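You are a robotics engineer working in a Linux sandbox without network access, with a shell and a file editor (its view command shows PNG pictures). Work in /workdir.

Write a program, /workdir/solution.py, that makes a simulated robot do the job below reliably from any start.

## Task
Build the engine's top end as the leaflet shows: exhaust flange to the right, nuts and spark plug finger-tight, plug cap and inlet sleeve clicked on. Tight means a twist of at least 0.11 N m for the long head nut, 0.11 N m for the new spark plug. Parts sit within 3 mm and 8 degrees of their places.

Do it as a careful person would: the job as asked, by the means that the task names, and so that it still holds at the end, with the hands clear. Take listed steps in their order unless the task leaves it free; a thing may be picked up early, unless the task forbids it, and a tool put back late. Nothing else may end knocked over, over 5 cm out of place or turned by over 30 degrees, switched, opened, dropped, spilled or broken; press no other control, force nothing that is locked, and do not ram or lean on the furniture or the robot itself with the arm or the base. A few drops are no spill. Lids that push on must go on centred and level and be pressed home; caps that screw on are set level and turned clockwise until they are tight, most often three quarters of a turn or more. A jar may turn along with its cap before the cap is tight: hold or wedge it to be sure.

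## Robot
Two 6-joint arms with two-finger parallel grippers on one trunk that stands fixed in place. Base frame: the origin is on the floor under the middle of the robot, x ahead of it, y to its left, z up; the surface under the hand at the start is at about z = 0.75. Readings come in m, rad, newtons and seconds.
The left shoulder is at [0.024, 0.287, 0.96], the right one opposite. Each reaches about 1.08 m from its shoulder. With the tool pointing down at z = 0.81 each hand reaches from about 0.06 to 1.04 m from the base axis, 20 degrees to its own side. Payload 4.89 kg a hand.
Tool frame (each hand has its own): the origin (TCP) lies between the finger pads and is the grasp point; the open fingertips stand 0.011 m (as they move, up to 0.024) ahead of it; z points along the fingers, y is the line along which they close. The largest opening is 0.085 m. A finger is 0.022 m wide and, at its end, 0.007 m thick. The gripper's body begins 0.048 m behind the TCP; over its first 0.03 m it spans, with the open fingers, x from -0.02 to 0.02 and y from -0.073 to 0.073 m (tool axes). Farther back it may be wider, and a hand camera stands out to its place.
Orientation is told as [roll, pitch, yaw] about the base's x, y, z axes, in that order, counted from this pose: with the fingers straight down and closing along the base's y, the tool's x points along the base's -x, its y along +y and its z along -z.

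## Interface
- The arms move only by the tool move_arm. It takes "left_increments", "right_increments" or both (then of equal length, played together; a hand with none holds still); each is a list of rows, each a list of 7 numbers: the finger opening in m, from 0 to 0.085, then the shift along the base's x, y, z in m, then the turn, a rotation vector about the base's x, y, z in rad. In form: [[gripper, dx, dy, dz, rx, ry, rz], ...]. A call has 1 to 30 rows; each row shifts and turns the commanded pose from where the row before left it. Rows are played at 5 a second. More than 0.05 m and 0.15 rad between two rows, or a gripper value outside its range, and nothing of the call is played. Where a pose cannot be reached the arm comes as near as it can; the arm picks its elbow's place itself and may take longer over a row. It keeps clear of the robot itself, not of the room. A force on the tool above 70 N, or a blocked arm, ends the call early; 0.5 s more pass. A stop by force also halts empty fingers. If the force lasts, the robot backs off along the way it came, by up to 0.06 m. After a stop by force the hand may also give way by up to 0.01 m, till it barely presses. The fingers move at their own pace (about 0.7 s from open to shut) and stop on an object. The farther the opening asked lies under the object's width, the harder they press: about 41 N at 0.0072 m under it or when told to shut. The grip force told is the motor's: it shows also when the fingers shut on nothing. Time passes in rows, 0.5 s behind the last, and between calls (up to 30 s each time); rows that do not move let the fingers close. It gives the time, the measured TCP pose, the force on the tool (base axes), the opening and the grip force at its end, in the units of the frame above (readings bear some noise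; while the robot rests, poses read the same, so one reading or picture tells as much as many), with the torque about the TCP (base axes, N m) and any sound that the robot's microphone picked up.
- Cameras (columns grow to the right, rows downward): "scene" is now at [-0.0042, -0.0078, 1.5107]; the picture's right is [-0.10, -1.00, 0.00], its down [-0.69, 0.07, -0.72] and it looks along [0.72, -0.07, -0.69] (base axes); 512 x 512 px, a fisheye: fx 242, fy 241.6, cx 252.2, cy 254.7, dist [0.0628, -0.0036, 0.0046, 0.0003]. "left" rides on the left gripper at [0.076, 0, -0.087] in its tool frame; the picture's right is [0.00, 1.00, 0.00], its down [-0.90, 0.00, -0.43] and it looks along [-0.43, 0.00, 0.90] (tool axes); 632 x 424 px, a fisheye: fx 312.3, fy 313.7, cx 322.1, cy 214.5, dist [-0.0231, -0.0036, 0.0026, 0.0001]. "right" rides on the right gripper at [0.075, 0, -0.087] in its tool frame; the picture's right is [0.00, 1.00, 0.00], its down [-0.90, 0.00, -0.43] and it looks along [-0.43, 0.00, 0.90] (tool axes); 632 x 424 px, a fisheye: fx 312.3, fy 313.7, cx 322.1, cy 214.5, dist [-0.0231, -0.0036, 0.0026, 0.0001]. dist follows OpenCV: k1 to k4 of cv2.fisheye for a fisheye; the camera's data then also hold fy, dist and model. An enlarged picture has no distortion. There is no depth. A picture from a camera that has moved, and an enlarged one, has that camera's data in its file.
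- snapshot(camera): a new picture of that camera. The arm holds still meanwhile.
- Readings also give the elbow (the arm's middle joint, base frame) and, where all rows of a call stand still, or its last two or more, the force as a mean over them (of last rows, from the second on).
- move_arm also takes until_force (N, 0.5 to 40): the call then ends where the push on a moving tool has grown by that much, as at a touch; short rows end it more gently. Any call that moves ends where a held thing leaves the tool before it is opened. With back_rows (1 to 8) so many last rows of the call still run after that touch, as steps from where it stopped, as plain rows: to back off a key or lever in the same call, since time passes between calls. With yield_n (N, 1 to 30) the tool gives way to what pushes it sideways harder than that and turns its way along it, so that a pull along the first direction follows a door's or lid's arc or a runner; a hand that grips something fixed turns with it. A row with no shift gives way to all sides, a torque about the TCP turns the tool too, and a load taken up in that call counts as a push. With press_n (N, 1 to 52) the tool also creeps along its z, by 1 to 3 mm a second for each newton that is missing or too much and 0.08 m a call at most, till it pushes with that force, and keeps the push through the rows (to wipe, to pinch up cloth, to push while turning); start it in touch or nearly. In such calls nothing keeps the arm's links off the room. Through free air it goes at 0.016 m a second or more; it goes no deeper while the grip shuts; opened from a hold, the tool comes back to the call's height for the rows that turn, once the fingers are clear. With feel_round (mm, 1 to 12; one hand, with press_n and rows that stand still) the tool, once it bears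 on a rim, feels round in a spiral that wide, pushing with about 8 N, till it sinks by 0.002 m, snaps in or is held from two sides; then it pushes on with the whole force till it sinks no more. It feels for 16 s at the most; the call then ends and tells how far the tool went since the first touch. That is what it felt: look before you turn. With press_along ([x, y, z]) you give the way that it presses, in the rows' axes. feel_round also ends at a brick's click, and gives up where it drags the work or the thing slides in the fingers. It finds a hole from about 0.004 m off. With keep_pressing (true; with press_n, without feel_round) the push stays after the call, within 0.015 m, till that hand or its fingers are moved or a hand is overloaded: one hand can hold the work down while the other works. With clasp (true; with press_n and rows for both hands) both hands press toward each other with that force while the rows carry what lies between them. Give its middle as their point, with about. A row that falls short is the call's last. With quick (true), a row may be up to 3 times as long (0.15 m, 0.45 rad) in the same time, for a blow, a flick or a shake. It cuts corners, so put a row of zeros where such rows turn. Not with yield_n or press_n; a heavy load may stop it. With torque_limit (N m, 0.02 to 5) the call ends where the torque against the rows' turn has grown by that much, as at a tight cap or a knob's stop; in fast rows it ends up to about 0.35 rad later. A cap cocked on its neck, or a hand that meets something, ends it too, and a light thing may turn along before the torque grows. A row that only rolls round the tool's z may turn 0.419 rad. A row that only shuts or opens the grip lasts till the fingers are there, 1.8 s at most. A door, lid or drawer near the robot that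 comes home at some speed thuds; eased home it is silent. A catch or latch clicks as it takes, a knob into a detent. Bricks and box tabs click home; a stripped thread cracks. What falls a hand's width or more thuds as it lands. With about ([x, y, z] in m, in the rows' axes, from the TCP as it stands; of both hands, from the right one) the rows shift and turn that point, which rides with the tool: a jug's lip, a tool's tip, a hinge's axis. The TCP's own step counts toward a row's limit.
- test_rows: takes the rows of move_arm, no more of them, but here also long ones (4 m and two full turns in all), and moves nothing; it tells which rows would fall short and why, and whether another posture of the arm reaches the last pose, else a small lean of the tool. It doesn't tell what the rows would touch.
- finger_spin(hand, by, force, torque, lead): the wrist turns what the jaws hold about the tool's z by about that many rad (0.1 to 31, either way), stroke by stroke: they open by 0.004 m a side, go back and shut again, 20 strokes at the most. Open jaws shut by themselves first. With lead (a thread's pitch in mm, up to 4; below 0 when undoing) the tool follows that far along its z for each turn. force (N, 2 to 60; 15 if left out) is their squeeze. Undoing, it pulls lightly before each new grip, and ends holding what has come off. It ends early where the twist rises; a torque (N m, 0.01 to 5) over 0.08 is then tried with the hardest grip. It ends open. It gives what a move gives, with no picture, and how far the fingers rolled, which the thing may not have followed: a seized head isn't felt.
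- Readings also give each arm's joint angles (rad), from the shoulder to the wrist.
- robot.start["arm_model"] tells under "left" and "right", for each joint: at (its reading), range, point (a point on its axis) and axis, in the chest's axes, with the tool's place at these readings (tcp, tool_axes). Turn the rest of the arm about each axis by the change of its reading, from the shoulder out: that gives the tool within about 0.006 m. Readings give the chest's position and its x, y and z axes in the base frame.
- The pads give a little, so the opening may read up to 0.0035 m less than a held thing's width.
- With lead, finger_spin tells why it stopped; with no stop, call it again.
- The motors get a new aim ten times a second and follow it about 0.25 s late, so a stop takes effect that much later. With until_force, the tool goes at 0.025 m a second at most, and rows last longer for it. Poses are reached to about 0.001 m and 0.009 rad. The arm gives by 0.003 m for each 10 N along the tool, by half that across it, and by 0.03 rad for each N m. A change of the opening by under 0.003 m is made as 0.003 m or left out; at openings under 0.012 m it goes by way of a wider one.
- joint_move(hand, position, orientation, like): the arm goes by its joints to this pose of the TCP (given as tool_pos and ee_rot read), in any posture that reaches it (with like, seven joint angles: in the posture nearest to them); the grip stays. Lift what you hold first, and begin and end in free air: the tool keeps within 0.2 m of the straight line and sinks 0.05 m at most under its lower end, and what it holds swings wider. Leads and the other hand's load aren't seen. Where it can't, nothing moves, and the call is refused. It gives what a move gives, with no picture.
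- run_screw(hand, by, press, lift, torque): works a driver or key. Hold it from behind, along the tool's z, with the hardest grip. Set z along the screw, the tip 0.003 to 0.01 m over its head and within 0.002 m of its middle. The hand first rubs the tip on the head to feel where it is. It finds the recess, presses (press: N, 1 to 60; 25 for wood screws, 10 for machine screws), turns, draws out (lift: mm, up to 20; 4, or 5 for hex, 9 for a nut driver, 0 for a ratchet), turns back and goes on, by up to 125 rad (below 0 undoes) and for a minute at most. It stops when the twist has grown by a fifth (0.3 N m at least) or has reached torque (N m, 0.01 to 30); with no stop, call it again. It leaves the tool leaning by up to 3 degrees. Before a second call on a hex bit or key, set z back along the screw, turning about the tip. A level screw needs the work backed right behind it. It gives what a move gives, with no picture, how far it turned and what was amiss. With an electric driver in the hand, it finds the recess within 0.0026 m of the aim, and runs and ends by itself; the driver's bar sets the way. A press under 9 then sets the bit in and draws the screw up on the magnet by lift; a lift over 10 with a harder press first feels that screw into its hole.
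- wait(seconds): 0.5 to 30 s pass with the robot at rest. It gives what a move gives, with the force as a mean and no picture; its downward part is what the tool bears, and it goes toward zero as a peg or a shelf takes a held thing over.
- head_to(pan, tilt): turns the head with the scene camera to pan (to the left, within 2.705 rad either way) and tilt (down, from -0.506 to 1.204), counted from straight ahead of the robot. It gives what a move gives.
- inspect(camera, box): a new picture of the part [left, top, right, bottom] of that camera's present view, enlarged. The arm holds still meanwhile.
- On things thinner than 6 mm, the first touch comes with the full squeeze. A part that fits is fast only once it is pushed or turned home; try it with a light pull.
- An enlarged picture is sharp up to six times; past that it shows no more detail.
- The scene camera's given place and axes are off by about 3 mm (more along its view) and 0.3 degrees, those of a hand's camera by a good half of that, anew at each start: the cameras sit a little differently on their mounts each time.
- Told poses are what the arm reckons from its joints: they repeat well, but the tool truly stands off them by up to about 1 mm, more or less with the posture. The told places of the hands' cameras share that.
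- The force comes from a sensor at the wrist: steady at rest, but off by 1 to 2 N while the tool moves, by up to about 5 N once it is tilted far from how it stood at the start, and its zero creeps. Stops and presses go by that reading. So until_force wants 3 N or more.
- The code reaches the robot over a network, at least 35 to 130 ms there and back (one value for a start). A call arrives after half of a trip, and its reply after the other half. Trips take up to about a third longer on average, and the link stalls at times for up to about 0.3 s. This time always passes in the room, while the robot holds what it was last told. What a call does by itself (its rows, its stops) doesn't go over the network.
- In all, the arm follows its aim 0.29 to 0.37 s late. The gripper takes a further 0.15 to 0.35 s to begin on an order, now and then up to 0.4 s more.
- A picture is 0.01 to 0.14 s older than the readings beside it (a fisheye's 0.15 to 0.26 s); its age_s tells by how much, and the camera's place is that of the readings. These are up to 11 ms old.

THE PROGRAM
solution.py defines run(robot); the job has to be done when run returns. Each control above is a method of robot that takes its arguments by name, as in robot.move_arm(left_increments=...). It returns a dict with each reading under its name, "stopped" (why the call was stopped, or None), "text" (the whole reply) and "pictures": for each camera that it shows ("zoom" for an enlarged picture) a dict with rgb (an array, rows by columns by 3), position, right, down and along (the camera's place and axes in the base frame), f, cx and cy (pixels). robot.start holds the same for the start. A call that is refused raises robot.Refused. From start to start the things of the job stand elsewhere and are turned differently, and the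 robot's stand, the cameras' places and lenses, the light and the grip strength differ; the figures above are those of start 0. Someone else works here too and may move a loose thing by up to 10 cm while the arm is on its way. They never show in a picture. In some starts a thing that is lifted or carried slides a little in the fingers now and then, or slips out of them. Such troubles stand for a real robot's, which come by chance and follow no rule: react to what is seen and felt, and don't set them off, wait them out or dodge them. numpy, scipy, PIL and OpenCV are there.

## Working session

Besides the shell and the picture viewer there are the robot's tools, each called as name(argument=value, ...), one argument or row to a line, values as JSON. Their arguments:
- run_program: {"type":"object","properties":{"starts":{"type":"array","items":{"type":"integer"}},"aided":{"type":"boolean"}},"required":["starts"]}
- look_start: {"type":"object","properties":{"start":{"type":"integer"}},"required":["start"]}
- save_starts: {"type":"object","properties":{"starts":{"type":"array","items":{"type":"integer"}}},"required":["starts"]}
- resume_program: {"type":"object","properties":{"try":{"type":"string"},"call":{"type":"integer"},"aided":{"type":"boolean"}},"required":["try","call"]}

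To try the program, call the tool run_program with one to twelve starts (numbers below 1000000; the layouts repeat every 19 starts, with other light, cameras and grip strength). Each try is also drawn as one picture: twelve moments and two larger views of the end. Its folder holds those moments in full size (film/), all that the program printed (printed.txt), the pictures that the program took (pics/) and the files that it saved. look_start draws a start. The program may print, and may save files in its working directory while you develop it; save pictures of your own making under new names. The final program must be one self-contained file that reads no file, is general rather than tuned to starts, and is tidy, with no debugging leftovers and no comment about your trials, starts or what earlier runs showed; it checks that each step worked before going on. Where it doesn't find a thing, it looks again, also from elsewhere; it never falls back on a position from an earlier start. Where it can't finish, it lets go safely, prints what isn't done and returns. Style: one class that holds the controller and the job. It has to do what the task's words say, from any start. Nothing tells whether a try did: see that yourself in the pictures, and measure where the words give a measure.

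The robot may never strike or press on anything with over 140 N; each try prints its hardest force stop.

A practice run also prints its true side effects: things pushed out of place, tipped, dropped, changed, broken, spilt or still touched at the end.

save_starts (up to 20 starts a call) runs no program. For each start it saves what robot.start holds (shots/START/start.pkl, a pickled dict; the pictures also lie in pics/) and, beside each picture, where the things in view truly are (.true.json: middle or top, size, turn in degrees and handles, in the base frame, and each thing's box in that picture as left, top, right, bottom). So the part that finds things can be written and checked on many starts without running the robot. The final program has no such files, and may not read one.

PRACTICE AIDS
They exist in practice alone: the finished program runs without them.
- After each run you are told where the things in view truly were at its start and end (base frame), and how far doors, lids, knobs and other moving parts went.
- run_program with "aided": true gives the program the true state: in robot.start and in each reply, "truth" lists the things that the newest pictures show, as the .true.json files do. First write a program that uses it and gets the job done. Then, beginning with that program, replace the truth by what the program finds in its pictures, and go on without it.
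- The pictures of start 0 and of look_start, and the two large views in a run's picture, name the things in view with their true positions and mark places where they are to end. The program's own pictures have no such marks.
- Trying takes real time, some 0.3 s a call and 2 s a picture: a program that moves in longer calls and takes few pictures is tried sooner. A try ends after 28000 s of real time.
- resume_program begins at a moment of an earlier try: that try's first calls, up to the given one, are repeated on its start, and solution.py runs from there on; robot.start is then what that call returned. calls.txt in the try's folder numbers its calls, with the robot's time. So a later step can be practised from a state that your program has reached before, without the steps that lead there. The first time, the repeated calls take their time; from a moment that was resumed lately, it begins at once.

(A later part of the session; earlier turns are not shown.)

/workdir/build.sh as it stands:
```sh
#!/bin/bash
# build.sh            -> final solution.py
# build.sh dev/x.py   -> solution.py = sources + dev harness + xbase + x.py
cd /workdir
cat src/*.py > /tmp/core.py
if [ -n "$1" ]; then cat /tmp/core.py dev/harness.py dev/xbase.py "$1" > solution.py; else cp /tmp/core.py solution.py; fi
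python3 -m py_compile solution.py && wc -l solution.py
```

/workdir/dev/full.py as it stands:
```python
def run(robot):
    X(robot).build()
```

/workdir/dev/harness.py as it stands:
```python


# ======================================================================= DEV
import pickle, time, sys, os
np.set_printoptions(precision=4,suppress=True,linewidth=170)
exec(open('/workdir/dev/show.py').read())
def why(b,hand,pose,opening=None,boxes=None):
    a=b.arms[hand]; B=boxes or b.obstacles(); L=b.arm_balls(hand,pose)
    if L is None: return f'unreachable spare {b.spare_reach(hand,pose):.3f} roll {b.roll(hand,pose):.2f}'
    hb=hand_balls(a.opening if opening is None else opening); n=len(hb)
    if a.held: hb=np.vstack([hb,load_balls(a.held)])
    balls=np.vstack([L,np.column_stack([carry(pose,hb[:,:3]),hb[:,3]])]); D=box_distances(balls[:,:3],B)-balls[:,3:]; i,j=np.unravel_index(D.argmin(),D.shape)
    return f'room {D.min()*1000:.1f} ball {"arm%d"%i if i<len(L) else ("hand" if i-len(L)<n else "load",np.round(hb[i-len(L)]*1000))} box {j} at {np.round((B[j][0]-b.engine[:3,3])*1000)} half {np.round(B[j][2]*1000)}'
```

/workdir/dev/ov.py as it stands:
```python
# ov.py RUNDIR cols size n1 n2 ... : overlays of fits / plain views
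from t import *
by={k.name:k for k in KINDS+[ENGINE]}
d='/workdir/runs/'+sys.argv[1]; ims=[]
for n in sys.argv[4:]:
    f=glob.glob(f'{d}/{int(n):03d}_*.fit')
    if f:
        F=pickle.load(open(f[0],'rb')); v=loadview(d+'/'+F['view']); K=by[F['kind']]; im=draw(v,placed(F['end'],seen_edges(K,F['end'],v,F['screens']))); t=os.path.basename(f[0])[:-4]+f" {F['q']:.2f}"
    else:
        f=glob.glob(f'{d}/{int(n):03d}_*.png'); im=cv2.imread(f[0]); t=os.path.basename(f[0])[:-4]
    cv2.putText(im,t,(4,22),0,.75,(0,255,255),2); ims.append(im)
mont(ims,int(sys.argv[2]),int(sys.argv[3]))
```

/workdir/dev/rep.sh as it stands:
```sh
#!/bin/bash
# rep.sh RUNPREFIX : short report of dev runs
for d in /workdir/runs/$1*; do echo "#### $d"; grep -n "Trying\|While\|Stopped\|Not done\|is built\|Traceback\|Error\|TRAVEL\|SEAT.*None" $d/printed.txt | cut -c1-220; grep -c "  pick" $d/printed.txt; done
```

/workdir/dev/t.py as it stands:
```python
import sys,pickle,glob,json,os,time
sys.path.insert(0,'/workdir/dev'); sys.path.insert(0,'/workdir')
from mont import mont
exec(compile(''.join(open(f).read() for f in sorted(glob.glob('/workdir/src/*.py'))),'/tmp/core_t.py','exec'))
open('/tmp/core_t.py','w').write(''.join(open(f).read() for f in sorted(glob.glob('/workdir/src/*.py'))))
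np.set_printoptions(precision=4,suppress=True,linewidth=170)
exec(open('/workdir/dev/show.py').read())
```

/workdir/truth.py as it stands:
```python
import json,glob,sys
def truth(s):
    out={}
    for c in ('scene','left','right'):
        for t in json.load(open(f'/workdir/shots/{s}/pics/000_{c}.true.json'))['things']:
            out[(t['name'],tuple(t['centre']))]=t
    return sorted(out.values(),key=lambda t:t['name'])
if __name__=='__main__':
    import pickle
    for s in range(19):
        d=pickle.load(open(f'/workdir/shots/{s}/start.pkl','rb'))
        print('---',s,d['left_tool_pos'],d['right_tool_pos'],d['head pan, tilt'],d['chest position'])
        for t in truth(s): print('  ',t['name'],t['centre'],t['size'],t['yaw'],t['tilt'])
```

```bash
cd /workdir && grep -v "fit_in_seat\|stock" runs/032_start13/printed.txt | cut -c1-200 | head -120
```

```text
cal left 0.89 [0.826  0.0294 0.7509]
cal right 0.85 [0.826  0.0297 0.7504]
LAY green foot gasket
    fit 011_gasket_measure q 1.00 d [-2.   0.2  0.6] t [0. 0. 0.]
  pick green foot gasket left at [ 32.3 336.1  12.8] lean 46 w 16/25 cost 1.7 -> (array([-130.4, -459.9,    7. ]), '')
    fit 012_gasket_measure q 0.98 d [-1.6 -1.1  0.5] t [0. 0. 0.]
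 143.0 #44 l until_force=6: tcp [ 67.6 327.5  34.2] F [-0.9  1.6  1. ] gap 24.8/0.1 
 146.0 #46 l jaws 12.7: tcp [ 67.5 327.4  34.3] F [-1.   1.4  1.1] gap 15.7/19.8 
    fit 013_gasket_check_grip q 0.89 d [-0.3 -0.5  0.1] t [-0.1 -0.6 -0.1]
 174.4 #53 l until_force=3: tcp [-168.1 -463.4   25. ] part [-130.1 -459.9    3.2] F [ 0.1  0.3 -0.2] gap 15.7/19.7 stopped in row 23 (left hand): FORCE
 177.4 #55 l jaws 20.7: tcp [-168.2 -463.5   26. ] part [-130.2 -460.     4.3] F [-0.2  0.6 -0.9] gap 20.9/0.1 
STATE n0 call 56 clock 178.8
===== 0 green foot gasket
    fit 015_gasket_measure q 0.91 d [-0.7 -0.   0.3] t [ 0.  -0.  -0.6]
  pick green foot gasket right at [-129.1 -459.9    1.1] lean 37 w 16/25 cost 1.6 -> seat
    fit 016_gasket_measure q 0.93 d [-0.6 -0.4 -0.2] t [ 0.  -0.  -0.1]
 202.6 #65 r until_force=6: tcp [-114.5 -493.9   24.7] F [-1.6  0.5  4.4] gap 24.5/0.1 
 205.4 #67 r jaws 12.7: tcp [-113.7 -493.6   25.2] F [0.3 0.5 6.9] gap 15.1/20.3 
    fit 017_gasket_check_grip q 0.85 d [-0.6  0.9  0. ] t [-0.2 -0.7 -0.1]
    fit 018_engine_engine_in q 0.72 d [0.9 0.5 0.1] t [ 0. -0. -0.]
    fit 019_gasket_check_grip q 0.84 d [ 0.  -0.1  0.3] t [-0.1 -0.1  0. ]
 223.3 #78 r settled [-0.3  0.6  0.5]: tcp [-36.6  -4.5 181.8] part [  0.7   1.2 156.1] F [-1.1 -0.3 -0.1] gap 15.1/19.6 
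 226.6 #79 r until_force=5: tcp [-36.6  -5.3 143.6] part [  0.7   0.4 117.9] F [-1.4 -0.3  0.6] gap 15.1/19.8 
    fit 020_gasket_check_grip q 0.73 d [-0.1 -0.1 -0.1] t [ 0.1  0.3 -0.1]
 228.5 #81 r jaws 35.1: tcp [-36.6  -5.3 143.6] part [  0.6   0.3 117.9] F [-1.3 -0.5  0.7] gap 35.3/0.1 
    fit 021_engine_engine_in q 0.62 d [-0.5  0.3  0. ] t [ 0. -0. -0.]
  SEAT green foot gasket (array([-1.5,  0.4, -0.5]), np.float64(0.5))
STATE n1 call 85 clock 238.0
===== 1 cylinder barrel
    fit 024_barrel_measure q 0.91 d [-0.7 -0.   0.7] t [-0.  -0.   0.8]
    fit 025_flange_flange_side q 0.63 d [-0.2  0.1 -0.1] t [-0. -0. -0.]
    fit 026_flange_flange_side q 0.00 d [0. 0. 0.] t [0. 0. 0.]
    fit 027_flange_flange_side q 0.00 d [0. 0. 0.] t [0. 0. 0.]
    fit 028_flange_flange_side q 0.00 d [-0.  0. -0.] t [0. 0. 0.]
  pick cylinder barrel left at [-76.4 198.   35.7] lean 0 w 26/35 cost 0.5 -> seat
    fit 029_barrel_measure q 0.81 d [-0.5 -0.1 -0. ] t [-0. -0.  0.]
 256.1 #93 l until_force=6: tcp [-78.2 158.6  85.9] F [-0.4  0.6  0.1] gap 34.4/0.2 
 258.9 #95 l jaws 13.7: tcp [-78.2 158.6  85.9] F [0.1 0.5 1.2] gap 25.6/41.5 
    fit 030_barrel_check_grip q 0.84 d [-0.  -0.1  0.2] t [ 0.1 -0.  -0.3]
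    fit 031_engine_engine_in q 0.82 d [ 0.3  0.7 -0. ] t [-0.  0.  0.]
    fit 032_barrel_check_grip q 0.62 d [ 0.2 -0.3  0.2] t [ 0.6 -0.4 -0. ]
 278.4 #106 l settled [0.2 0.5 0.3]: tcp [-39.1   0.7 241.5] part [  0.4   0.6 156.3] F [ -0.7   0.5 -10.4] gap 25.6/42.1 
 285.0 #107 l until_force=5: tcp [-39.    0.5 156.3] part [ 0.4  0.3 71.1] F [  1.    0.4 -10.4] gap 25.6/41.5 stopped in row 30 (left hand): FORCE
 292.2 #108 l press_n=8 feel_round=3: tcp [-41.4   0.9 134.6] part [ 1.1  0.3 50.9] F [ 2.1 -0.8 -5.6] gap 25.6/41.4 the left tool went since the first touch: [-0.0016, 0.0005, -0.0009] | stopped in r
    fit 033_barrel_check_grip q 0.64 d [-0.1 -0.6  0.3] t [ 0.7  0.1 -0. ]
 295.5 #110 l jaws 30.6: tcp [-42.4   0.9 134.7] part [-1.1  0.2 50.5] F [-0.1 -0.4 -0.6] gap 30.4/0.1 
    fit 034_engine_engine_in q 0.83 d [-0.6  0.2  0.2] t [ 0. -0. -0.]
    fit 036_flange_flange_side q 0.63 d [ 0.   0.2 -0.1] t [-0.  0.  0.]
    fit 037_flange_flange_side q 0.00 d [-0.  0. -0.] t [-0. -0. -0.]
    fit 038_flange_flange_side q 0.06 d [-0.1 -0.1 -0.1] t [ 0. -0. -0.]
    fit 039_flange_flange_side q 0.13 d [ 0.6 -0.   0.1] t [ 0.  0. -0.]
  SEAT cylinder barrel (array([-0.3,  0.4,  0.2]), np.float64(0.1))
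LAY copper head gasket
    fit 041_gasket_measure q 1.00 d [-1.7 -1.1  0.2] t [-0.  -0.   2.6]
  pick copper head gasket left at [-91.7 336.1  12.8] lean 0 w 18/27 cost 0.3 -> (array([-69.8, 200.1,   6. ]), '')
    fit 042_gasket_measure q 0.98 d [-1.3 -2.2  0.6] t [0. 0. 0.]
 319.0 #120 l until_force=6: tcp [-56.9 334.2  30.6] F [ 0.4  0.6 -0.2] gap 27.5/0.1 
 322.4 #122 l jaws 15.4: tcp [-57.  334.2  30.6] F [ 0.1  0.6 -0.2] gap 18.0/20.1 
    fit 043_gasket_check_grip q 0.91 d [-0.8  0.   0.2] t [ 0.3  0.  -0.5]
 335.1 #127 l until_force=3: tcp [-78.5 165.   24.5] part [-69.5 199.9   6.5] F [0.1 0.5 0.4] gap 18.0/19.5 stopped in row 20 (left hand): FORCE
 338.2 #129 l jaws 23.0: tcp [-78.6 164.8  25.3] part [-69.6 199.7   7.3] F [0.3 0.3 0.1] gap 23.2/0.1 
STATE n2 call 130 clock 339.5
===== 2 copper head gasket
    fit 045_gasket_measure q 1.00 d [-1.8 -0.5  0.3] t [ 0.   0.  -0.8]
  pick copper head gasket left at [-69.7 199.5   1. ] lean 46 w 16/25 cost 1.5 -> seat
    fit 046_gasket_measure q 1.00 d [-0.2  0.6  0.3] t [-0. -0. -0.]
 355.5 #137 l until_force=6: tcp [-103.4  217.7   24.3] F [0.3 0.9 1.2] gap 25.2/0.0 stopped in row 6 (left hand): FORCE
 358.7 #139 l jaws 13.2: tcp [-103.4  217.8   24.6] F [0.4 1.2 0.2] gap 16.0/18.0 
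    fit 047_gasket_check_grip q 0.91 d [-1.  -0.1 -0.2] t [-0.1 -0.6 -0.2]
    fit 048_engine_engine_in q 0.86 d [-0.4 -0.2  0. ] t [ 0. -0. -0.]
 365.4 #144 l : tcp [-36.5  72.9 209. ] part [  0.3  63.7 184.7] F [ 0.2  1.  -1.3] gap 10.4/0.1 stopped in row 1 (left hand): the held thing left the tool
Trying again: the left arm stopped in row 1 (left hand): the held thing left the tool; the commanded pose is now the measured one.
 368.2 #146 l jaws 19.2: tcp [-36.5  72.9 208.7] part [  0.3  63.7 184.4] F [-0.1  1.3 -1.4] gap 19.3/0.1 
    fit 051_gasket_measure q 0.21 d [ 2.4 -1.8  0.1] t [-0.  -0.  -0.5]
    fit 052_gasket_measure q 0.27 d [-0.4 -1.1  1.5] t [ 9.6 -3.3  1.9]
  pick copper head gasket left at [ 10.3 155.7   0.8] lean 46 w 16/25 cost 1.5 -> seat
    fit 053_gasket_measure q 0.22 d [-0.6  1.   0. ] t [0. 0. 5.]
    fit 054_gasket_measure q 0.25 d [ 0.4  0.5 -0.7] t [ 1.2  5.1 -0. ]
Trying again: the copper head gasket is not as it was seen.
 394.4 #156 l jaws 30.6: tcp [-20.2 178.5  37.7] F [-2.2  0.5  0.6] gap 30.4/0.1 
    fit 056_gasket_measure q 0.17 d [ 2.6 -1.9  0.1] t [-0.  -0.  -0.6]
    fit 057_gasket_measure q 0.26 d [-0.4 -1.2  1.4] t [ 9.4 -2.8  1.9]
  pick copper head gasket left at [ 10.3 155.7   0.8] lean 37 w 16/25 cost 1.9 -> seat
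    fit 058_gasket_measure q 0.22 d [-1.2  1.4  0.1] t [0.  0.  4.1]
    fit 059_gasket_measure q 0.24 d [-0.3 -0.4  1. ] t [ 2.2  0.9 -0.1]
Trying again: the copper head gasket is not as it was seen.
 407.7 #164 l jaws 30.6: tcp [-18.2 181.1  39. ] F [-0.8  1.4 -0.1] gap 30.4/0.1 
    fit 061_gasket_measure q 0.32 d [ 0.1 -2.5  0. ] t [0.  0.  1.6]
    fit 062_gasket_measure q 0.37 d [-0.4 -0.4 -0.9] t [ 3.  -1.9  0.1]
  pick copper head gasket left at [ 10.5 155.2   0.8] lean 37 w 16/25 cost 2.2 -> seat
    fit 063_gasket_measure q 0.27 d [-1.2  0.7 -0. ] t [0.  0.  0.3]
    fit 064_gasket_measure q 0.28 d [-0.1  0.1  0.4] t [ 0.6 -1.3  0.1]
Trying again: the copper head gasket is not as it was seen.
 431.6 #173 l jaws 29.8: tcp [-21.  134.3  38.8] F [ 0.1  0.3 -0.8] gap 30.1/0.0 
    fit 066_gasket_measure q 0.21 d [-0.3  1.9 -0.1] t [ 0. -0.  2.]
    fit 067_gasket_measure q 0.21 d [0.6 0.5 0.4] t [-2.2  2.2  0. ]
  pick copper head gasket left at [ 10.5 155.2   0.8] lean 46 w 16/25 cost 2.7 -> seat
    fit 068_gasket_measure q 0.25 d [-1.   1.5  0. ] t [0.  0.  3.5]
    fit 069_gasket_measure q 0.29 d [-0.1  0.1 -1.4] t [-6.2  5.3  0.6]
Trying again: the copper head gasket is not as it was seen.
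 455.7 #182 l jaws 30.2: tcp [-20.3 177.9  38.5] F [-1.2  1.1  0.1] gap 30.1/0.0 
    fit 071_gasket_measure q 0.34 d [ 0.1 -2.1  0. ] t [0.  0.  1.7]
    fit 072_gasket_measure q 0.34 d [-0.  -0.1 -0.8] t [ 1.8  2.  -0.1]
  pick copper head gasket left at [ 10.5 155.1   0.8] lean 46 w 16/25 cost 3.0 -> seat
    fit 073_gasket_measure q 0.33 d [-1.   0.7 -0.1] t [ 0.  -0.   0.3]
    fit 074_gasket_measure q 0.38 d [-0.3  0.  -3. ] t [-4.6  3.3  0. ]
 480.9 #191 l until_force=6: tcp [-23.8 138.2  24.6] F [ 0.1  0.2 -0.1] gap 25.2/0.0 stopped in row 6 (left hand): FORCE
 484.2 #193 l jaws 13.2: tcp [-23.7 138.4  26.5] F [0.9 1.6 2.9] gap 11.5/3.9 
 485.4 #194 l : tcp [-23.9 138.5  49.8] part [  9.3 155.8  23.1] F [ 0.1  0.3 -1.8] gap 13.1/0.0 stopped in row 4 (left hand): the held thing left the tool
Trying again: the left arm stopped in row 4 (left hand): the held thing left the tool; the commanded pose is now the measured one.
 488.2 #196 l jaws 19.2: tcp [-24.  138.6  49.8] part [  9.2 155.9  23.1] F [ 0.1  0.1 -1.9] gap 19.3/0.0 
    fit 077_gasket_measure q 0.19 d [ 1.4 -1.9  0.1] t [-0.  -0.  -2.1]
    fit 078_gasket_measure q 0.36 d [-2.5 -2.2  1.2] t [10.7 -9.2  2.8]
  pick copper head gasket left at [  8.1 149.9   2.1] lean 6 w 18/27 cost 1.6 -> seat
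    fit 079_gasket_measure q 0.12 d [3.5 3.1 0.3] t [0.  0.  2.3]
    fit 080_gasket_measure q 0.21 d [-0.2 -0.8  2.7] t [-2.8 -1.9 -1.7]
Trying again: the copper head gasket is not as it was seen.
 523.4 #208 l jaws 32.2: tcp [-15.7 175.8  51.7] F [0.3 0.7 0. ] gap 32.0/0.0 
    fit 082_gasket_measure q 0.22 d [ 0.4 -1.5  0.1] t [-0.  0. -2.]
    fit 083_gasket_measure q 0.34 d [-2.  -2.   0.7] t [10.7 -8.3  2.5]
```

```bash
cd /workdir && ./build.sh dev/full.py
```

```text
2005 solution.py
```

run_program(
  starts=[20,21,22,25],
)

```text
start 20: the program ran to its end; ended at 1594 s after 508 calls; force stops 0; side effects: none; picture: runs/033_start20/film.png
truly, at the start (base frame, m): green foot gasket middle [0.801, 0.263, 0.763], turned -90.0 degrees; cylinder barrel middle [0.673, 0.119, 0.785], turned -89.0 degrees; copper head gasket middle [0.682, 0.265, 0.763], turned -90.0 degrees; cylinder head middle [0.828, 0.123, 0.765], turned 75.0 degrees; hollow dowel middle [0.73, -0.28, 0.758], turned -70.0 degrees; hollow dowel middle [0.634, 0.019, 0.758], turned -2.0 degrees; head washer middle [0.743, -0.218, 0.763], turned -90.0 degrees; head washer middle [0.651, -0.218, 0.763], turned -90.0 degrees; head washer middle [0.697, -0.218, 0.763], turned -90.0 degrees; head washer middle [0.789, -0.218, 0.763], turned -90.0 degrees; long head nut middle [0.659, -0.317, 0.756], turned -148.0 degrees; long head nut middle [0.627, -0.143, 0.756], turned -45.0 degrees; long head nut middle [0.875, -0.275, 0.756], turned 49.0 degrees; long head nut middle [0.615, -0.264, 0.756], turned 47.0 degrees; new spark plug middle [0.628, -0.434, 0.76], turned 174.0 degrees; red plug cap middle [0.785, -0.304, 0.76], turned -82.0 degrees
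truly, at the end (base frame, m): green foot gasket middle [0.775, -0.07, 0.799], turned 179.0 degrees; cylinder barrel middle [0.775, -0.077, 0.834], turned -90.0 degrees; copper head gasket middle [0.775, -0.07, 0.87], turned 0.0 degrees; cylinder head middle [0.775, -0.07, 0.886], turned 90.0 degrees; hollow dowel middle [0.743, -0.038, 0.806], turned 33.0 degrees; hollow dowel middle [0.808, -0.103, 0.806], turned -35.0 degrees; head washer middle [0.808, -0.103, 0.888], turned -135.0 degrees; head washer middle [0.808, -0.037, 0.888], turned -45.0 degrees; head washer middle [0.743, -0.037, 0.888], turned -134.0 degrees; head washer middle [0.743, -0.102, 0.888], turned -45.0 degrees; long head nut middle [0.742, -0.038, 0.901], turned 128.0 degrees; long head nut middle [0.742, -0.103, 0.901], turned -42.0 degrees; long head nut middle [0.808, -0.038, 0.901], turned 73.0 degrees; long head nut middle [0.807, -0.103, 0.901], turned 9.0 degrees; new spark plug middle [0.628, -0.434, 0.76], turned 174.0 degrees; red plug cap middle [0.785, -0.304, 0.76], turned -82.0 degrees
-
    fit 194_nut_measure q 0.56 d [ 0.3 -0.2  0. ] t [0.  0.  0.3]
  pick long head nut right at [-109.  -219.4   12. ] lean 0 w 13/22 cost 0.3 -> seat
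    fit 195_nut_measure q 0.77 d [-0.4 -0.1 -0.1] t [-0.  -0.   1.9]
1362.6 #466 r until_force=6: tcp [-108.9 -220.1   38.5] F [-0.2 -0.1  0.7] gap 22.4/0.0 
1365.4 #468 r jaws 1.0: tcp [-108.9 -220.1   38.6] F [-0.6 -0.4  0.8] gap 12.8/34.7 
    fit 196_nut_check_grip q 0.72 d [-0.6 -0.8 -0.4] t [-0.  -0.1 -0. ]
    fit 197_engine_engine_in q 0.90 d [ 0.5 -0.2  0. ] t [ 0. -0. -0.]
    fit 198_nut_check_grip q 0.71 d [ 0.3 -0.1  0.3] t [-0.  -0.6 -0. ]
1378.3 #477 r settled [0.4 0.5 0.1]: tcp [ 33.1 -31.8 194.2] part [ 33.3 -32.3 155.6] F [-0.9 -0.5  0.2] gap 12.8/35.0 
1380.7 #478 r until_force=5: tcp [ 31.9 -32.5 185.6] part [ 32. -33. 147.] F [-0.4 -0.7  0.6] gap 12.8/35.0 stopped in row 6 (right hand): FORCE
    fit 199_nut_check_grip q 0.60 d [-0.1 -0.2  0. ] t [-0.  -0.1 -0. ]
1445.9 #480 r spin: tcp [ 32.2 -33.  180.9] part [ 31.5 -32.6 142.3] F [-1.2 -0.3  0.9] gap 21.3/0.0 fingers rolled: 19.722 | strokes: 7
    fit 200_nut_screw_down q 0.81 d [ 0.1 -0.  -0.9] t [0.  0.  0.8]
1507.7 #482 r spin: tcp [ 32.  -32.8 176.9] F [-0.4 -1.1  0.9] gap 21.3/0.2 fingers rolled: 15.708 | strokes: 6
    fit 201_nut_screw_down q 0.83 d [ 0.1 -0.2 -0.1] t [0.  0.  0.8]
1532.7 #484 r spin: tcp [ 31.5 -32.6 176.9] F [-0.5  0.1  1.2] gap 20.1/0.0 fingers rolled: 2.234 | strokes: 3 | stopped: the twist at the wrist rose to the torque asked for
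    fit 202_engine_engine_in q 0.85 d [0.6 0.1 0. ] t [ 0. -0.  0.]
    fit 203_nut_fit_in_seat q 0.65 d [-0.2  0.2  0.1] t [ -0.    0.1 -20.7]
  SEAT long head nut (array([-0.2,  0.2,  0.1]), np.float64(0.1))
STATE n14 call 488 clock 1543.4
===== 14 new spark plug
    stock 204 at [-147. -364.] + -
    fit 205_plug_measure q 0.53 d [-0.1  0.4 -0.3] t [-0.4 -0.3  0.5]
    stock 206 at [-147. -364.] + -
    fit 207_plug_measure q 0.54 d [-0.1 -0.1  0.6] t [-0.2  0.   1.5]
    stock 208 at [-147. -364.] + -
    fit 209_plug_measure q 0.58 d [-0.  -0.3  1. ] t [-0.3  0.8 -0.4]
    stock 210 at [-146. -363.] + -
    fit 211_plug_measure q 0.60 d [-0.  -0.1  0.9] t [-0.3  0.9 -0.9]
    stock 212 at [-146. -363.] + -
    fit 213_plug_measure q 0.57 d [-0.1 -0.3  0.2] t [ 0.  -0.1 -1.5]
    stock 214 at [-147. -363.] + -
    fit 215_plug_measure q 0.54 d [ 0.  -0.7 -1.2] t [ 0.1 -1.1 -2. ]
Stopped: no new spark plug can be taken.
Not done: new spark plug, red plug cap, inlet sleeve.

start 21: the program ran to its end; ended at 2024 s after 623 calls; force stops 0; side effects: none; picture: runs/033_start21/film.png
truly, at the start (base frame, m): green foot gasket middle [0.805, 0.265, 0.763], turned -90.0 degrees; cylinder barrel middle [0.685, 0.1, 0.785], turned -50.0 degrees; copper head gasket middle [0.682, 0.265, 0.763], turned -90.0 degrees; cylinder head middle [0.859, 0.143, 0.765], turned 7.0 degrees; hollow dowel middle [0.643, -0.516, 0.758], turned 116.0 degrees; hollow dowel middle [0.721, -0.321, 0.758], turned 1.0 degrees; head washer middle [0.743, -0.218, 0.763], turned -90.0 degrees; head washer middle [0.651, -0.218, 0.763], turned -90.0 degrees; head washer middle [0.697, -0.218, 0.763], turned -90.0 degrees; head washer middle [0.789, -0.218,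 0.763], turned -90.0 degrees; long head nut middle [0.677, -0.313, 0.756], turned -111.0 degrees; long head nut middle [0.652, -0.267, 0.756], turned -167.0 degrees; long head nut middle [0.873, -0.177, 0.756], turned -39.0 degrees; long head nut middle [0.751, -0.257, 0.756], turned 58.0 degrees; new spark plug middle [0.717, -0.387, 0.76], turned -171.0 degrees; red plug cap middle [0.831, -0.3, 0.76], turned -60.0 degrees
truly, at the end (base frame, m): green foot gasket middle [0.775, -0.069, 0.799], turned 179.0 degrees; cylinder barrel middle [0.775, -0.077, 0.834], turned -91.0 degrees; copper head gasket middle [0.775, -0.07, 0.87], turned -180.0 degrees; cylinder head middle [0.775, -0.07, 0.886], turned -90.0 degrees; hollow dowel middle [0.743, -0.037, 0.806], turned -125.0 degrees; hollow dowel middle [0.807, -0.103, 0.806], turned -80.0 degrees; head washer middle [0.808, -0.037, 0.888], turned -45.0 degrees; head washer middle [0.743, -0.037, 0.888], turned -120.0 degrees; head washer middle [0.742, -0.103, 0.888], turned -35.0 degrees; head washer middle [0.808, -0.102, 0.888], turned -135.0 degrees; long head nut middle [0.742, -0.103, 0.901], turned -164.0 degrees; long head nut middle [0.808, -0.037, 0.901], turned -107.0 degrees; long head nut middle [0.808, -0.103, 0.901], turned 69.0 degrees; new spark plug middle [0.775, -0.07, 0.912], turned -152.0 degrees; red plug cap middle [0.775, -0.07, 0.942], turned -49.0 degrees; inlet sleeve middle [0.693, -0.07, 0.81], turned 4.0 degrees
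] gap 0.0/27.4 
    fit 224_plug_engine_in q 0.69 d [0.5 0.9 0. ] t [0. 0. 0.]
    fit 225_cap_fit_in_seat q 0.82 d [-0.  -0.2 -0.2] t [ 0.2 -0.7  0. ]
  SEAT red plug cap (array([ 0.2, -0.1, -0.2]), np.float64(0.7))
STATE n16 call 590 clock 1968.1
===== 16 inlet sleeve
    stock 226 at [   2. -254.] + -
    fit 227_sleeve_measure q 0.82 d [-0.7  1.3  0.2] t [-0. -0.  0.]
    fit 228_sleeve_measure q 0.60 d [0.9 0.8 0.1] t [ 0. -0.  0.]
  pick inlet sleeve right at [   1.2 -254.8   16.2] lean 7 w 35/44 cost 0.2 -> seat
    fit 229_sleeve_measure q 0.82 d [-0.7 -0.6  0.5] t [ 0. -0. -0.]
1980.3 #597 r until_force=6: tcp [  -1.8 -254.6   38.3] F [0.6 0.3 0.4] gap 44.0/0.1 
1983.4 #599 r : tcp [  -1.8 -254.6   38.7] F [ 0.9  0.6 -0.2] gap 31.6/7.5 stopped in row 3 (right hand): the held thing left the tool
1984.8 #600 r jaws 29.0: tcp [  -1.8 -254.5   39. ] F [0.9 0.3 0.2] gap 28.8/5.3 
    fit 230_engine_engine_in q 0.75 d [-0.4  0.1 -0. ] t [ 0.  0. -0.]
    fit 231_sleeve_check_grip q 0.72 d [ 0.4  0.5 -0.4] t [-0.  -0.4  0. ]
1998.1 #608 r settled [ 0.9 -0.2  0.3]: tcp [-83.3   0.2  94.2] part [-81.8   0.   56.2] F [0.7 0.6 0.1] gap 34.8/26.1 
1999.9 #609 r until_force=5: tcp [-83.5   0.2  91.3] part [-82.   -0.   53.3] F [0.1 0.  1. ] gap 34.8/26.6 stopped in row 6 (right hand): FORCE
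2002.5 #610 r press_n=8 feel_round=3: tcp [-84.3  -0.   82.4] part [-82.7  -0.2  44.4] F [0.7 0.6 0.9] gap 34.8/26.3 the right tool went since the first touch: [-0.0009, -0.0003, -0.0086] | heard: snap | stopped in row 3 (right hand): it sank and bears again, or is held from two sides
    fit 232_sleeve_check_grip q 0.70 d [ 0.2  0.1 -0.2] t [ 0.  -0.6 -0. ]
2004.9 #612 r jaws 39.8: tcp [-84.3  -0.   82.4] part [-82.7  -0.2  44.6] F [0.3 0.5 0.5] gap 40.0/0.0 
    fit 233_engine_engine_in q 1.00 d [-1.1  0.8  0.1] t [ 0.  0. -0.]
    fit 234_sleeve_fit_in_seat q 0.69 d [ 0.4 -0.4  0.3] t [ 0.2 -0.5  0. ]
  SEAT inlet sleeve (array([ 0.5, -0.4,  0.3]), np.float64(0.5))
2013.5 #617 r until_force=4: tcp [-82.2  -0.1 100.1] F [0.2 0.8 1.6] gap 23.2/0.1 stopped in row 9 (right hand): FORCE
2015.3 #618 r press_n=15: tcp [-82.2   0.4  99.9] F [-2.9  0.1 14.6] gap 23.6/1.1 
2016.7 #619 r press_n=1: tcp [-82.2   0.2 100.1] F [0.2 0.6 1. ] gap 23.2/0.1 
    fit 235_engine_engine_in q 1.00 d [-1.2  0.5  0.1] t [ 0.  0. -0.]
    fit 236_sleeve_fit_in_seat q 0.72 d [ 0.3 -0.4  0.3] t [ 0.1 -0.5  0. ]
  SEAT inlet sleeve (array([ 0.5, -0.4,  0.3]), np.float64(0.5))
The top end is built.

start 22: the program ran to its end; ended at 1807 s after 566 calls; force stops 0; side effects: none; picture: runs/033_start22/film.png
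truly, at the start (base frame, m): green foot gasket middle [0.805, 0.265, 0.763], turned -90.0 degrees; cylinder barrel middle [0.686, 0.088, 0.785], turned -126.0 degrees; copper head gasket middle [0.682, 0.265, 0.763], turned -90.0 degrees; cylinder head middle [0.853, 0.101, 0.765], turned 85.0 degrees; hollow dowel middle [0.857, -0.552, 0.758], turned 167.0 degrees; head washer middle [0.743, -0.218, 0.763], turned -90.0 degrees; head washer middle [0.651, -0.218, 0.763], turned -90.0 degrees; head washer middle [0.697, -0.218, 0.763], turned -90.0 degrees; head washer middle [0.789, -0.218, 0.763], turned -90.0 degrees; long head nut middle [0.657, -0.17, 0.756], turned 69.0 degrees; long head nut middle [0.694, -0.26, 0.762], turned -86.0 degrees; long head nut middle [0.886, -0.272, 0.756], turned -53.0 degrees; long head nut middle [0.825, -0.266, 0.756], turned 132.0 degrees; new spark plug middle [0.66, -0.41, 0.789], turned -90.0 degrees; red plug cap middle [0.898, -0.329, 0.76], turned 120.0 degrees; inlet sleeve middle [0.803, -0.492, 0.766], turned -160.0 degrees
truly, at the end (base frame, m): green foot gasket middle [0.775, -0.071, 0.799], turned 180.0 degrees; cylinder barrel middle [0.775, -0.077, 0.834], turned -90.0 degrees; copper head gasket middle [0.775, -0.07, 0.87], turned 0.0 degrees; cylinder head middle [0.775, -0.07, 0.886], turned 89.0 degrees; hollow dowel middle [0.742, -0.038, 0.806], turned -143.0 degrees; head washer middle [0.742, -0.037, 0.888], turned -136.0 degrees; head washer middle [0.807, -0.102, 0.888], turned -134.0 degrees; head washer middle [0.742, -0.102, 0.888], turned -45.0 degrees; head washer middle [0.808, -0.038, 0.888], turned -46.0 degrees; long head nut middle [0.742, -0.038, 0.901], turned -112.0 degrees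; long head nut middle [0.808, -0.038, 0.901], turned -45.0 degrees; long head nut middle [0.807, -0.103, 0.901], turned -111.0 degrees; long head nut middle [0.742, -0.103, 0.901], turned 78.0 degrees; new spark plug middle [0.775, -0.07, 0.912], turned -22.0 degrees; red plug cap middle [0.775, -0.07, 0.942], turned -75.0 degrees; inlet sleeve middle [0.693, -0.07, 0.81], turned -129.0 degrees
rd: snap
1745.2 #532 r press_n=1: tcp [ -0.    0.1 238.6] F [ 1.3 -0.7  2.4] gap 0.0/28.8 
    fit 214_plug_engine_in q 0.55 d [ 0.2 -1.1  0. ] t [-0.   0.  -0.1]
    fit 215_cap_fit_in_seat q 0.82 d [ 0.   0.  -0.1] t [ 0.  -0.4  0. ]
  SEAT red plug cap (array([ 0.2,  0. , -0.1]), np.float64(0.4))
STATE n16 call 535 clock 1748.1
===== 16 inlet sleeve
    stock 216 at [  28. -421.] + -
    fit 217_sleeve_measure q 0.87 d [-0.5 -1.   0.2] t [-0. -0. -0.]
    fit 218_sleeve_measure q 0.56 d [ 0.6 -1.5 -0.1] t [-0. -0.  0.]
  pick inlet sleeve right at [  27.3 -422.3   16.2] lean 7 w 35/44 cost 0.2 -> seat
    fit 219_sleeve_measure q 0.81 d [-0.2  0.2  0.1] t [-0. -0. -0.]
1761.0 #542 r until_force=6: tcp [  25.  -421.4   36.9] F [ 0.2 -0.2  1.1] gap 44.5/0.0 
1764.3 #544 r : tcp [  24.8 -421.3   36.6] F [ 1.1 -0.1 -0.7] gap 29.7/7.7 stopped in row 3 (right hand): the held thing left the tool
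1765.4 #545 r : tcp [  24.8 -421.3   36.8] F [ 1.2  0.2 -0.5] gap 30.5/8.5 stopped in row 3 (right hand): the held thing left the tool
1766.7 #546 r jaws 29.0: tcp [  24.8 -421.3   37. ] F [ 0.7  0.  -0.3] gap 29.1/4.7 
    fit 220_engine_engine_in q 1.00 d [ 0.6 -0.4  0. ] t [-0. -0.  0.]
    fit 221_sleeve_check_grip q 0.75 d [-0.3  0.1  0. ] t [-0.  -0.3  0. ]
1779.8 #551 r settled [-0.2 -0.1  0.5]: tcp [-84.3  -1.4  93.1] part [-81.6  -0.8  56.4] F [ 1.5  0.1 -1.1] gap 34.7/23.8 
1782.4 #552 r until_force=5: tcp [-84.1  -1.1  81.9] part [-81.3  -0.5  45.2] F [1.5 0.  2. ] gap 34.7/23.4 
    fit 222_sleeve_check_grip q 0.72 d [0.  0.  0.1] t [-0. -0.  0.]
1784.5 #554 r jaws 39.7: tcp [-84.   -1.2  80.9] part [-81.2  -0.5  44.1] F [ 0.9 -1.  -0.5] gap 40.0/0.1 
    fit 223_engine_engine_in q 0.69 d [-1.  -0.1 -0.1] t [0. 0. 0.]
    fit 224_sleeve_fit_in_seat q 0.73 d [ 1.1 -0.2  0.6] t [ 0.  -0.4  0. ]
  SEAT inlet sleeve (array([ 1.2, -0.2,  0.6]), np.float64(0.4))
1792.7 #559 r until_force=4: tcp [-82.1   0.1 100.6] F [ 0.8 -0.3  0.9] gap 23.2/0.0 stopped in row 9 (right hand): FORCE
1794.4 #560 r press_n=15: tcp [-82.    0.1 100.4] F [-1.7  0.3 14.6] gap 23.5/0.7 
1797.1 #561 r press_n=28: tcp [-82.2   1.   98.9] F [-5.3  0.  25.9] gap 24.4/7.5 heard: snap
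1799.0 #562 r press_n=1: tcp [-81.9   0.2  99.3] F [0.5 1.5 1.7] gap 24.1/0.1 
    fit 225_engine_engine_in q 1.00 d [-0.8 -0.5 -0.1] t [-0. -0.  0.]
    fit 226_sleeve_fit_in_seat q 0.75 d [ 0.4 -0.   0.3] t [-0.1 -0.4 -0. ]
  SEAT inlet sleeve (array([ 0.5, -0.1,  0.3]), np.float64(0.4))
The top end is built.

start 25: the program ran to its end; ended at 1970 s after 666 calls; force stops 0; side effects: none; picture: runs/033_start25/film.png
truly, at the start (base frame, m): green foot gasket middle [0.805, 0.265, 0.763], turned -90.0 degrees; cylinder barrel middle [0.677, 0.128, 0.785], turned -111.0 degrees; copper head gasket middle [0.685, 0.265, 0.763], turned -92.0 degrees; cylinder head middle [0.855, 0.087, 0.765], turned -27.0 degrees; hollow dowel middle [0.809, -0.436, 0.758], turned 126.0 degrees; head washer middle [0.743, -0.218, 0.763], turned -90.0 degrees; head washer middle [0.651, -0.218, 0.763], turned -90.0 degrees; head washer middle [0.697, -0.218, 0.763], turned -90.0 degrees; head washer middle [0.789, -0.218, 0.763], turned -90.0 degrees; long head nut middle [0.631, -0.338, 0.756], turned -24.0 degrees; long head nut middle [0.786, -0.385, 0.756], turned -91.0 degrees; long head nut middle [0.909, -0.182, 0.756], turned -122.0 degrees; long head nut middle [0.706, -0.288, 0.756], turned -100.0 degrees; new spark plug middle [0.709, -0.447, 0.76], turned -80.0 degrees; red plug cap middle [0.864, -0.287, 0.76], turned 104.0 degrees; inlet sleeve middle [0.923, -0.401, 0.766], turned 138.0 degrees
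truly, at the end (base frame, m): green foot gasket middle [0.775, -0.07, 0.799], turned 180.0 degrees; cylinder barrel middle [0.775, -0.077, 0.834], turned -90.0 degrees; copper head gasket middle [0.775, -0.07, 0.87], turned 180.0 degrees; cylinder head middle [0.775, -0.07, 0.886], turned 90.0 degrees; hollow dowel middle [0.743, -0.038, 0.806], turned -75.0 degrees; head washer middle [0.808, -0.102, 0.888], turned -134.0 degrees; head washer middle [0.743, -0.037, 0.888], turned -135.0 degrees; head washer middle [0.808, -0.037, 0.888], turned -45.0 degrees; head washer middle [0.743, -0.103, 0.888], turned -45.0 degrees; long head nut middle [0.742, -0.038, 0.901], turned 9.0 degrees; long head nut middle [0.742, -0.103, 0.901], turned -100.0 degrees; long head nut middle [0.808, -0.038, 0.901], turned -115.0 degrees; new spark plug middle [0.775, -0.07, 0.912], turned -145.0 degrees; red plug cap middle [0.775, -0.07, 0.942], turned -74.0 degrees; inlet sleeve middle [0.693, -0.07, 0.81], turned 170.0 degrees
 one.
1904.5 #628 r jaws 38.0: tcp [ 149.1 -329.7   62.3] part [ 149.2 -329.8   26.5] F [-0.6 -1.   0.2] gap 37.6/0.1 
    stock 252 at [ 149. -330.] + sleeve[149, -330]1.8 -
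    stock 253 at [ 149. -330.] + -
    fit 254_sleeve_measure q 0.81 d [-1.2 -0.3  0.1] t [ 0. -0.  0.]
    fit 255_sleeve_measure q 0.35 d [-0.7 -1.  -0. ] t [-0.  0.  0.]
  pick inlet sleeve right at [ 148.8 -330.    16.1] lean 14 w 35/44 cost 0.9 -> seat
    fit 256_sleeve_measure q 0.78 d [-0.4 -0.4 -0.1] t [-0. -0. -0.]
1919.5 #638 r until_force=6: tcp [ 143.4 -328.7   37.8] F [-0.3 -1.1  1.1] gap 44.0/0.2 
1922.5 #640 r : tcp [ 143.3 -328.8   38.3] F [-0.5 -1.2  0.2] gap 32.8/1.3 stopped in row 3 (right hand): the held thing left the tool
1923.8 #641 r jaws 29.0: tcp [ 143.2 -328.8   38.4] F [-0.5 -1.2  0.1] gap 30.4/4.0 
    fit 257_engine_engine_in q 0.89 d [-0.2  0.4 -0. ] t [ 0.  0. -0.]
    fit 258_sleeve_check_grip q 0.72 d [-0.   0.2 -0.1] t [-0.  -0.3  0. ]
1943.7 #650 r settled [0.3 0.2 0.6]: tcp [-87.2  -1.   94.8] part [-81.8   0.6  56.5] F [-0.1 -1.   0. ] gap 34.8/22.3 
1945.2 #651 r until_force=5: tcp [-87.5  -1.   91.3] part [-82.1   0.6  53. ] F [-0.6 -1.   0.8] gap 34.8/22.3 stopped in row 5 (right hand): FORCE
1947.7 #652 r press_n=8 feel_round=3: tcp [-87.9  -1.1  83.6] part [-82.2   0.5  45.4] F [-0.1 -1.7  2.5] gap 34.8/32.0 the right tool went since the first touch: [-0.0007, -0.0002, -0.0074] | stopped in row 3 (right hand): it sank and bears again, or is held from two sides
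    fit 259_sleeve_check_grip q 0.73 d [-0.2 -0.  -0.4] t [-0.   2.5  0. ]
1949.5 #654 r jaws 39.8: tcp [-87.8  -1.2  82.5] part [-82.6   0.2  44.7] F [ 0.6 -0.7  0.8] gap 39.9/0.0 
    fit 260_engine_engine_in q 1.00 d [-1.2  0.6 -0.1] t [0. 0. 0.]
    fit 261_sleeve_fit_in_seat q 0.67 d [0.9 0.1 0.3] t [-0.  -0.4 -0. ]
  SEAT inlet sleeve (array([1. , 0. , 0.3]), np.float64(0.4))
1957.8 #659 r until_force=4: tcp [-81.3  -0.3 100.9] F [-0.6 -1.4  2. ] gap 23.6/0.0 stopped in row 8 (right hand): FORCE
1959.4 #660 r press_n=15: tcp [-81.2  -0.2 100.5] F [-3.  -2.5 14.2] gap 24.0/0.9 
1961.1 #661 r press_n=28: tcp [-81.8   0.1  99.5] F [-7.  -3.8 29.4] gap 23.6/3.1 heard: snap
1962.4 #662 r press_n=1: tcp [-81.8   0.1  99.7] F [-0.3 -1.1  1.2] gap 22.4/0.1 
    fit 262_engine_engine_in q 1.00 d [-1.   0.2  0.1] t [ 0.  0. -0.]
    fit 263_sleeve_fit_in_seat q 0.67 d [ 0.4 -0.1  0.1] t [-0.  -0.5  0. ]
  SEAT inlet sleeve (array([ 0.5, -0.1,  0.1]), np.float64(0.5))
The top end is built.
```

```bash
cd /workdir && dev/rep.sh 033; cat dev/p1.py
```

```text
#### /workdir/runs/033_start20
367:Stopped: no new spark plug can be taken.
368:Not done: new spark plug, red plug cap, inlet sleeve.
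18
#### /workdir/runs/033_start21
458:The top end is built.
23
#### /workdir/runs/033_start22
418:The top end is built.
21
#### /workdir/runs/033_start25
440:Trying again: the fingers did not close on the inlet sleeve.
454:Trying again: the right arm stopped in row 2 (right hand): the held thing left the tool; the commanded pose is now the measured one.
482:The top end is built.
26
from t import *
from mock import Mock
from truth import truth
exec(open('/workdir/dev/harness.py').read())
byname={k.name:k for k in KINDS}
def setup(s):
    b=TopEndBuilder(Mock(s)); T=truth(s)
    if os.path.exists(f'/tmp/loose{s}.pkl'):
        L=pickle.load(open(f'/tmp/loose{s}.pkl','rb')); b.sheet=L[-1][1]; b.move_map(L[-2][1]); b.loose=[SimpleNamespace(kind=byname[n],pose=p) for n,p in L[:-2]]; return b
    g=[t for t in T if t['name']=='green foot gasket'][0]['centre']
    E=upright([round((g[0]-.805)/.05)*.05+0.7745,round((g[1]-.265)/.05)*.05-0.0693,.75])
    v=make_view(b.reading['pictures']['scene']); b.sheet=shifted(matches(plan_of(v,carry(E,[.22,0,0]),.6,.004),SHEET_LOOK,.22,4)[0][1],-E[:3,3]); b.move_map(E)
    b.loose=[SimpleNamespace(kind=byname[t['name']],pose=truth_pose(t,byname[t['name']])) for t in T]
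    return b
def desc(b,m):
    t=m.start@m.grip.tool; u=m.goal@m.grip.tool
    f=lambda t:f"{np.degrees(angle_between(t[:3,2],-UP)):.0f}d r{b.roll(m.hand,t):.1f} s{b.spare_reach(m.hand,t)*1000:.0f}"
    return f"{m.hand[0]} c{m.cost:.1f} w{m.grip.width*1000:.0f}/{m.opening*1000:.0f} [{f(t)}]>[{f(u)}] {np.round((m.goal[:2,3]-b.engine[:2,3])*1000)}{' LYING' if is_lying(m.goal) else ''}"
if __name__=='__main__':
  quiet=sys.argv[1]=='q'
  for s in map(int,sys.argv[1+quiet:]):
    b=setup(s); T0=time.time()
    print('== start',s,b.engine[:2,3])
    for seat in LEAFLET:
        for k in range(4):
            ps=b.parts_of(seat.kind)
            if not ps: break
            t0=time.time(); m=b.next_move(ps,seat)
            if not m: print(f' {seat.kind.name:20s} NO PLAN !!!!',[np.round((p.pose[:3,3]-b.engine[:3,3])*1000) for p in ps]); break
            odd=is_lying(m.goal) or m.opening-m.grip.width<.008 or m.cost>2.6-1*m.fits or time.time()-t0>8 or m.goal[2,2]<.9999 or (not m.fits and not is_lying(m.start))
            if odd or not quiet: print(f' {"" if m.fits else "  stage "}{seat.kind.name.split()[-1]:8s}',desc(b,m),f'{time.time()-t0:.1f}s')
            if m.fits: b.loose=[q for q in b.loose if q is not m.part]; break
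            m.part.pose=m.goal
        b.fitted.append(SimpleNamespace(kind=seat.kind,pose=b.engine@seat.pose))
    print('   t',round(time.time()-T0))
```

```bash
cd /workdir && ls runs/033_start20 | grep -E "^20[4-9]|^21" ; sed -n 425,460p runs/033_start25/printed.txt | cut -c1-220; python3 dev/ov.py runs/033_start20 2 700 204 205 209 211 2>&1 | tail -3
```

```text
204_stock.png
204_stock.vw
205_plug_measure.fit
205_plug_measure.png
205_plug_measure.vw
206_stock.png
206_stock.vw
207_plug_measure.fit
207_plug_measure.png
207_plug_measure.vw
208_stock.png
208_stock.vw
209_plug_measure.fit
209_plug_measure.png
209_plug_measure.vw
210_stock.png
210_stock.vw
211_plug_measure.fit
211_plug_measure.png
211_plug_measure.vw
212_stock.png
212_stock.vw
213_plug_measure.fit
213_plug_measure.png
213_plug_measure.vw
214_stock.png
214_stock.vw
215_plug_measure.fit
215_plug_measure.png
215_plug_measure.vw
1854.6 #596 r press_n=28: tcp [ -0.1  -0.2 238.2] F [-3.7 -2.9 27.5] gap 0.0/22.7 heard: snap
1855.9 #597 r press_n=1: tcp [ -0.1  -0.3 238.3] F [ 0.3 -1.2  3. ] gap 0.0/26.5 
    fit 242_plug_engine_in q 0.63 d [0.3 0.6 0. ] t [ 0.   0.  -0.1]
    fit 243_cap_fit_in_seat q 0.80 d [-0.   0.  -0.3] t [-0.  -0.7 -0. ]
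  SEAT red plug cap (array([ 0.3,  0. , -0.2]), np.float64(0.7))
STATE n16 call 600 clock 1858.7
===== 16 inlet sleeve
    stock 244 at [ 149. -330.] + -
    fit 245_sleeve_measure q 0.78 d [-0.8 -0.6  0.2] t [-0. -0.  0.]
    fit 246_sleeve_measure q 0.35 d [-0.1 -1.2 -0. ] t [-0.  0.  0.]
  pick inlet sleeve right at [ 147.8 -330.1   16.2] lean 7 w 35/44 cost 0.2 -> seat
    fit 247_sleeve_measure q 0.80 d [-0.6 -0.1  0.3] t [ 0. -0. -0.]
1870.9 #607 r until_force=6: tcp [ 143.9 -329.9   36.9] F [-0.2 -0.9  0.5] gap 44.4/0.1 
1875.4 #609 r : tcp [ 144.9 -330.1   37.4] F [-0.1 -0.7  0.5] gap 38.8/0.1 stopped in row 3 (right hand): the held thing left the tool
1877.7 #610 r jaws 29.0: tcp [ 144.7 -330.2   37.5] F [-0.3 -0.3  1.6] gap 28.4/19.7 
Trying again: the fingers did not close on the inlet sleeve.
1878.5 #611 r : tcp [ 144.7 -330.2   37.6] F [-0.3 -0.3  1.6] gap 36.0/1.6 stopped in row 2 (right hand): the held thing left the tool
1880.2 #612 r jaws 41.0: tcp [ 144.7 -330.2   37.7] F [-0.1 -0.2  1.6] gap 41.1/0.1 
    stock 248 at [ 148. -330.] + -
    fit 249_sleeve_measure q 0.84 d [-0.8  0.3  0.3] t [-0. -0. -0.]
    fit 250_sleeve_measure q 0.60 d [ 0.1 -0.7 -0. ] t [-0. -0.  0.]
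  pick inlet sleeve right at [ 149.4 -329.7   16.3] lean 0 w 35/44 cost 0.6 -> seat
    fit 251_sleeve_measure q 0.83 d [-0.5 -0.1  0.3] t [-0. -0.  0.]
1893.0 #620 r until_force=6: tcp [ 148.8 -329.7   36.3] F [-0.3 -1.1  1. ] gap 44.0/0.0 
1896.2 #622 r : tcp [ 148.9 -329.7   36.2] F [-0.5 -0.6  0.9] gap 32.8/8.3 stopped in row 3 (right hand): the held thing left the tool
1897.6 #623 r : tcp [ 148.8 -329.7   36.4] F [-0.5 -0.4  0.3] gap 38.8/0.5 stopped in row 3 (right hand): the held thing left the tool
1899.7 #624 r jaws 29.0: tcp [ 148.8 -329.8   36.3] F [-0.5 -0.9  0.5] gap 29.6/1.7 
1900.9 #625 r : tcp [ 149.  -329.6   61.6] part [ 149.2 -329.7   25.8] F [-1.1 -0.9  0.2] gap 30.8/12.4 stopped in row 4 (right hand): the held thing left the tool
1901.8 #626 r : tcp [ 149.1 -329.7   62.3] part [ 149.3 -329.8   26.5] F [-0.6 -1.1  0.4] gap 26.9/0.0 stopped in row 2 (right hand): the held thing left the tool
Trying again: the right arm stopped in row 2 (right hand): the held thing left the tool; the commanded pose is now the measured one.
1904.5 #628 r jaws 38.0: tcp [ 149.1 -329.7   62.3] part [ 149.2 -329.8   26.5] F [-0.6 -1.   0.2] gap 37.6/0.1 
    stock 252 at [ 149. -330.] + sleeve[149, -330]1.8 -
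    stock 253 at [ 149. -330.] + -
    fit 254_sleeve_measure q 0.81 d [-1.2 -0.3  0.1] t [ 0. -0.  0.]
    fit 255_sleeve_measure q 0.35 d [-0.7 -1.  -0. ] t [-0.  0.  0.]
  pick inlet sleeve right at [ 148.8 -330.    16.1] lean 14 w 35/44 cost 0.9 -> seat
    f=glob.glob(f'{d}/{int(n):03d}_*.png'); im=cv2.imread(f[0]); t=os.path.basename(f[0])[:-4]
                                                          ~^^^
IndexError: list index out of range
```

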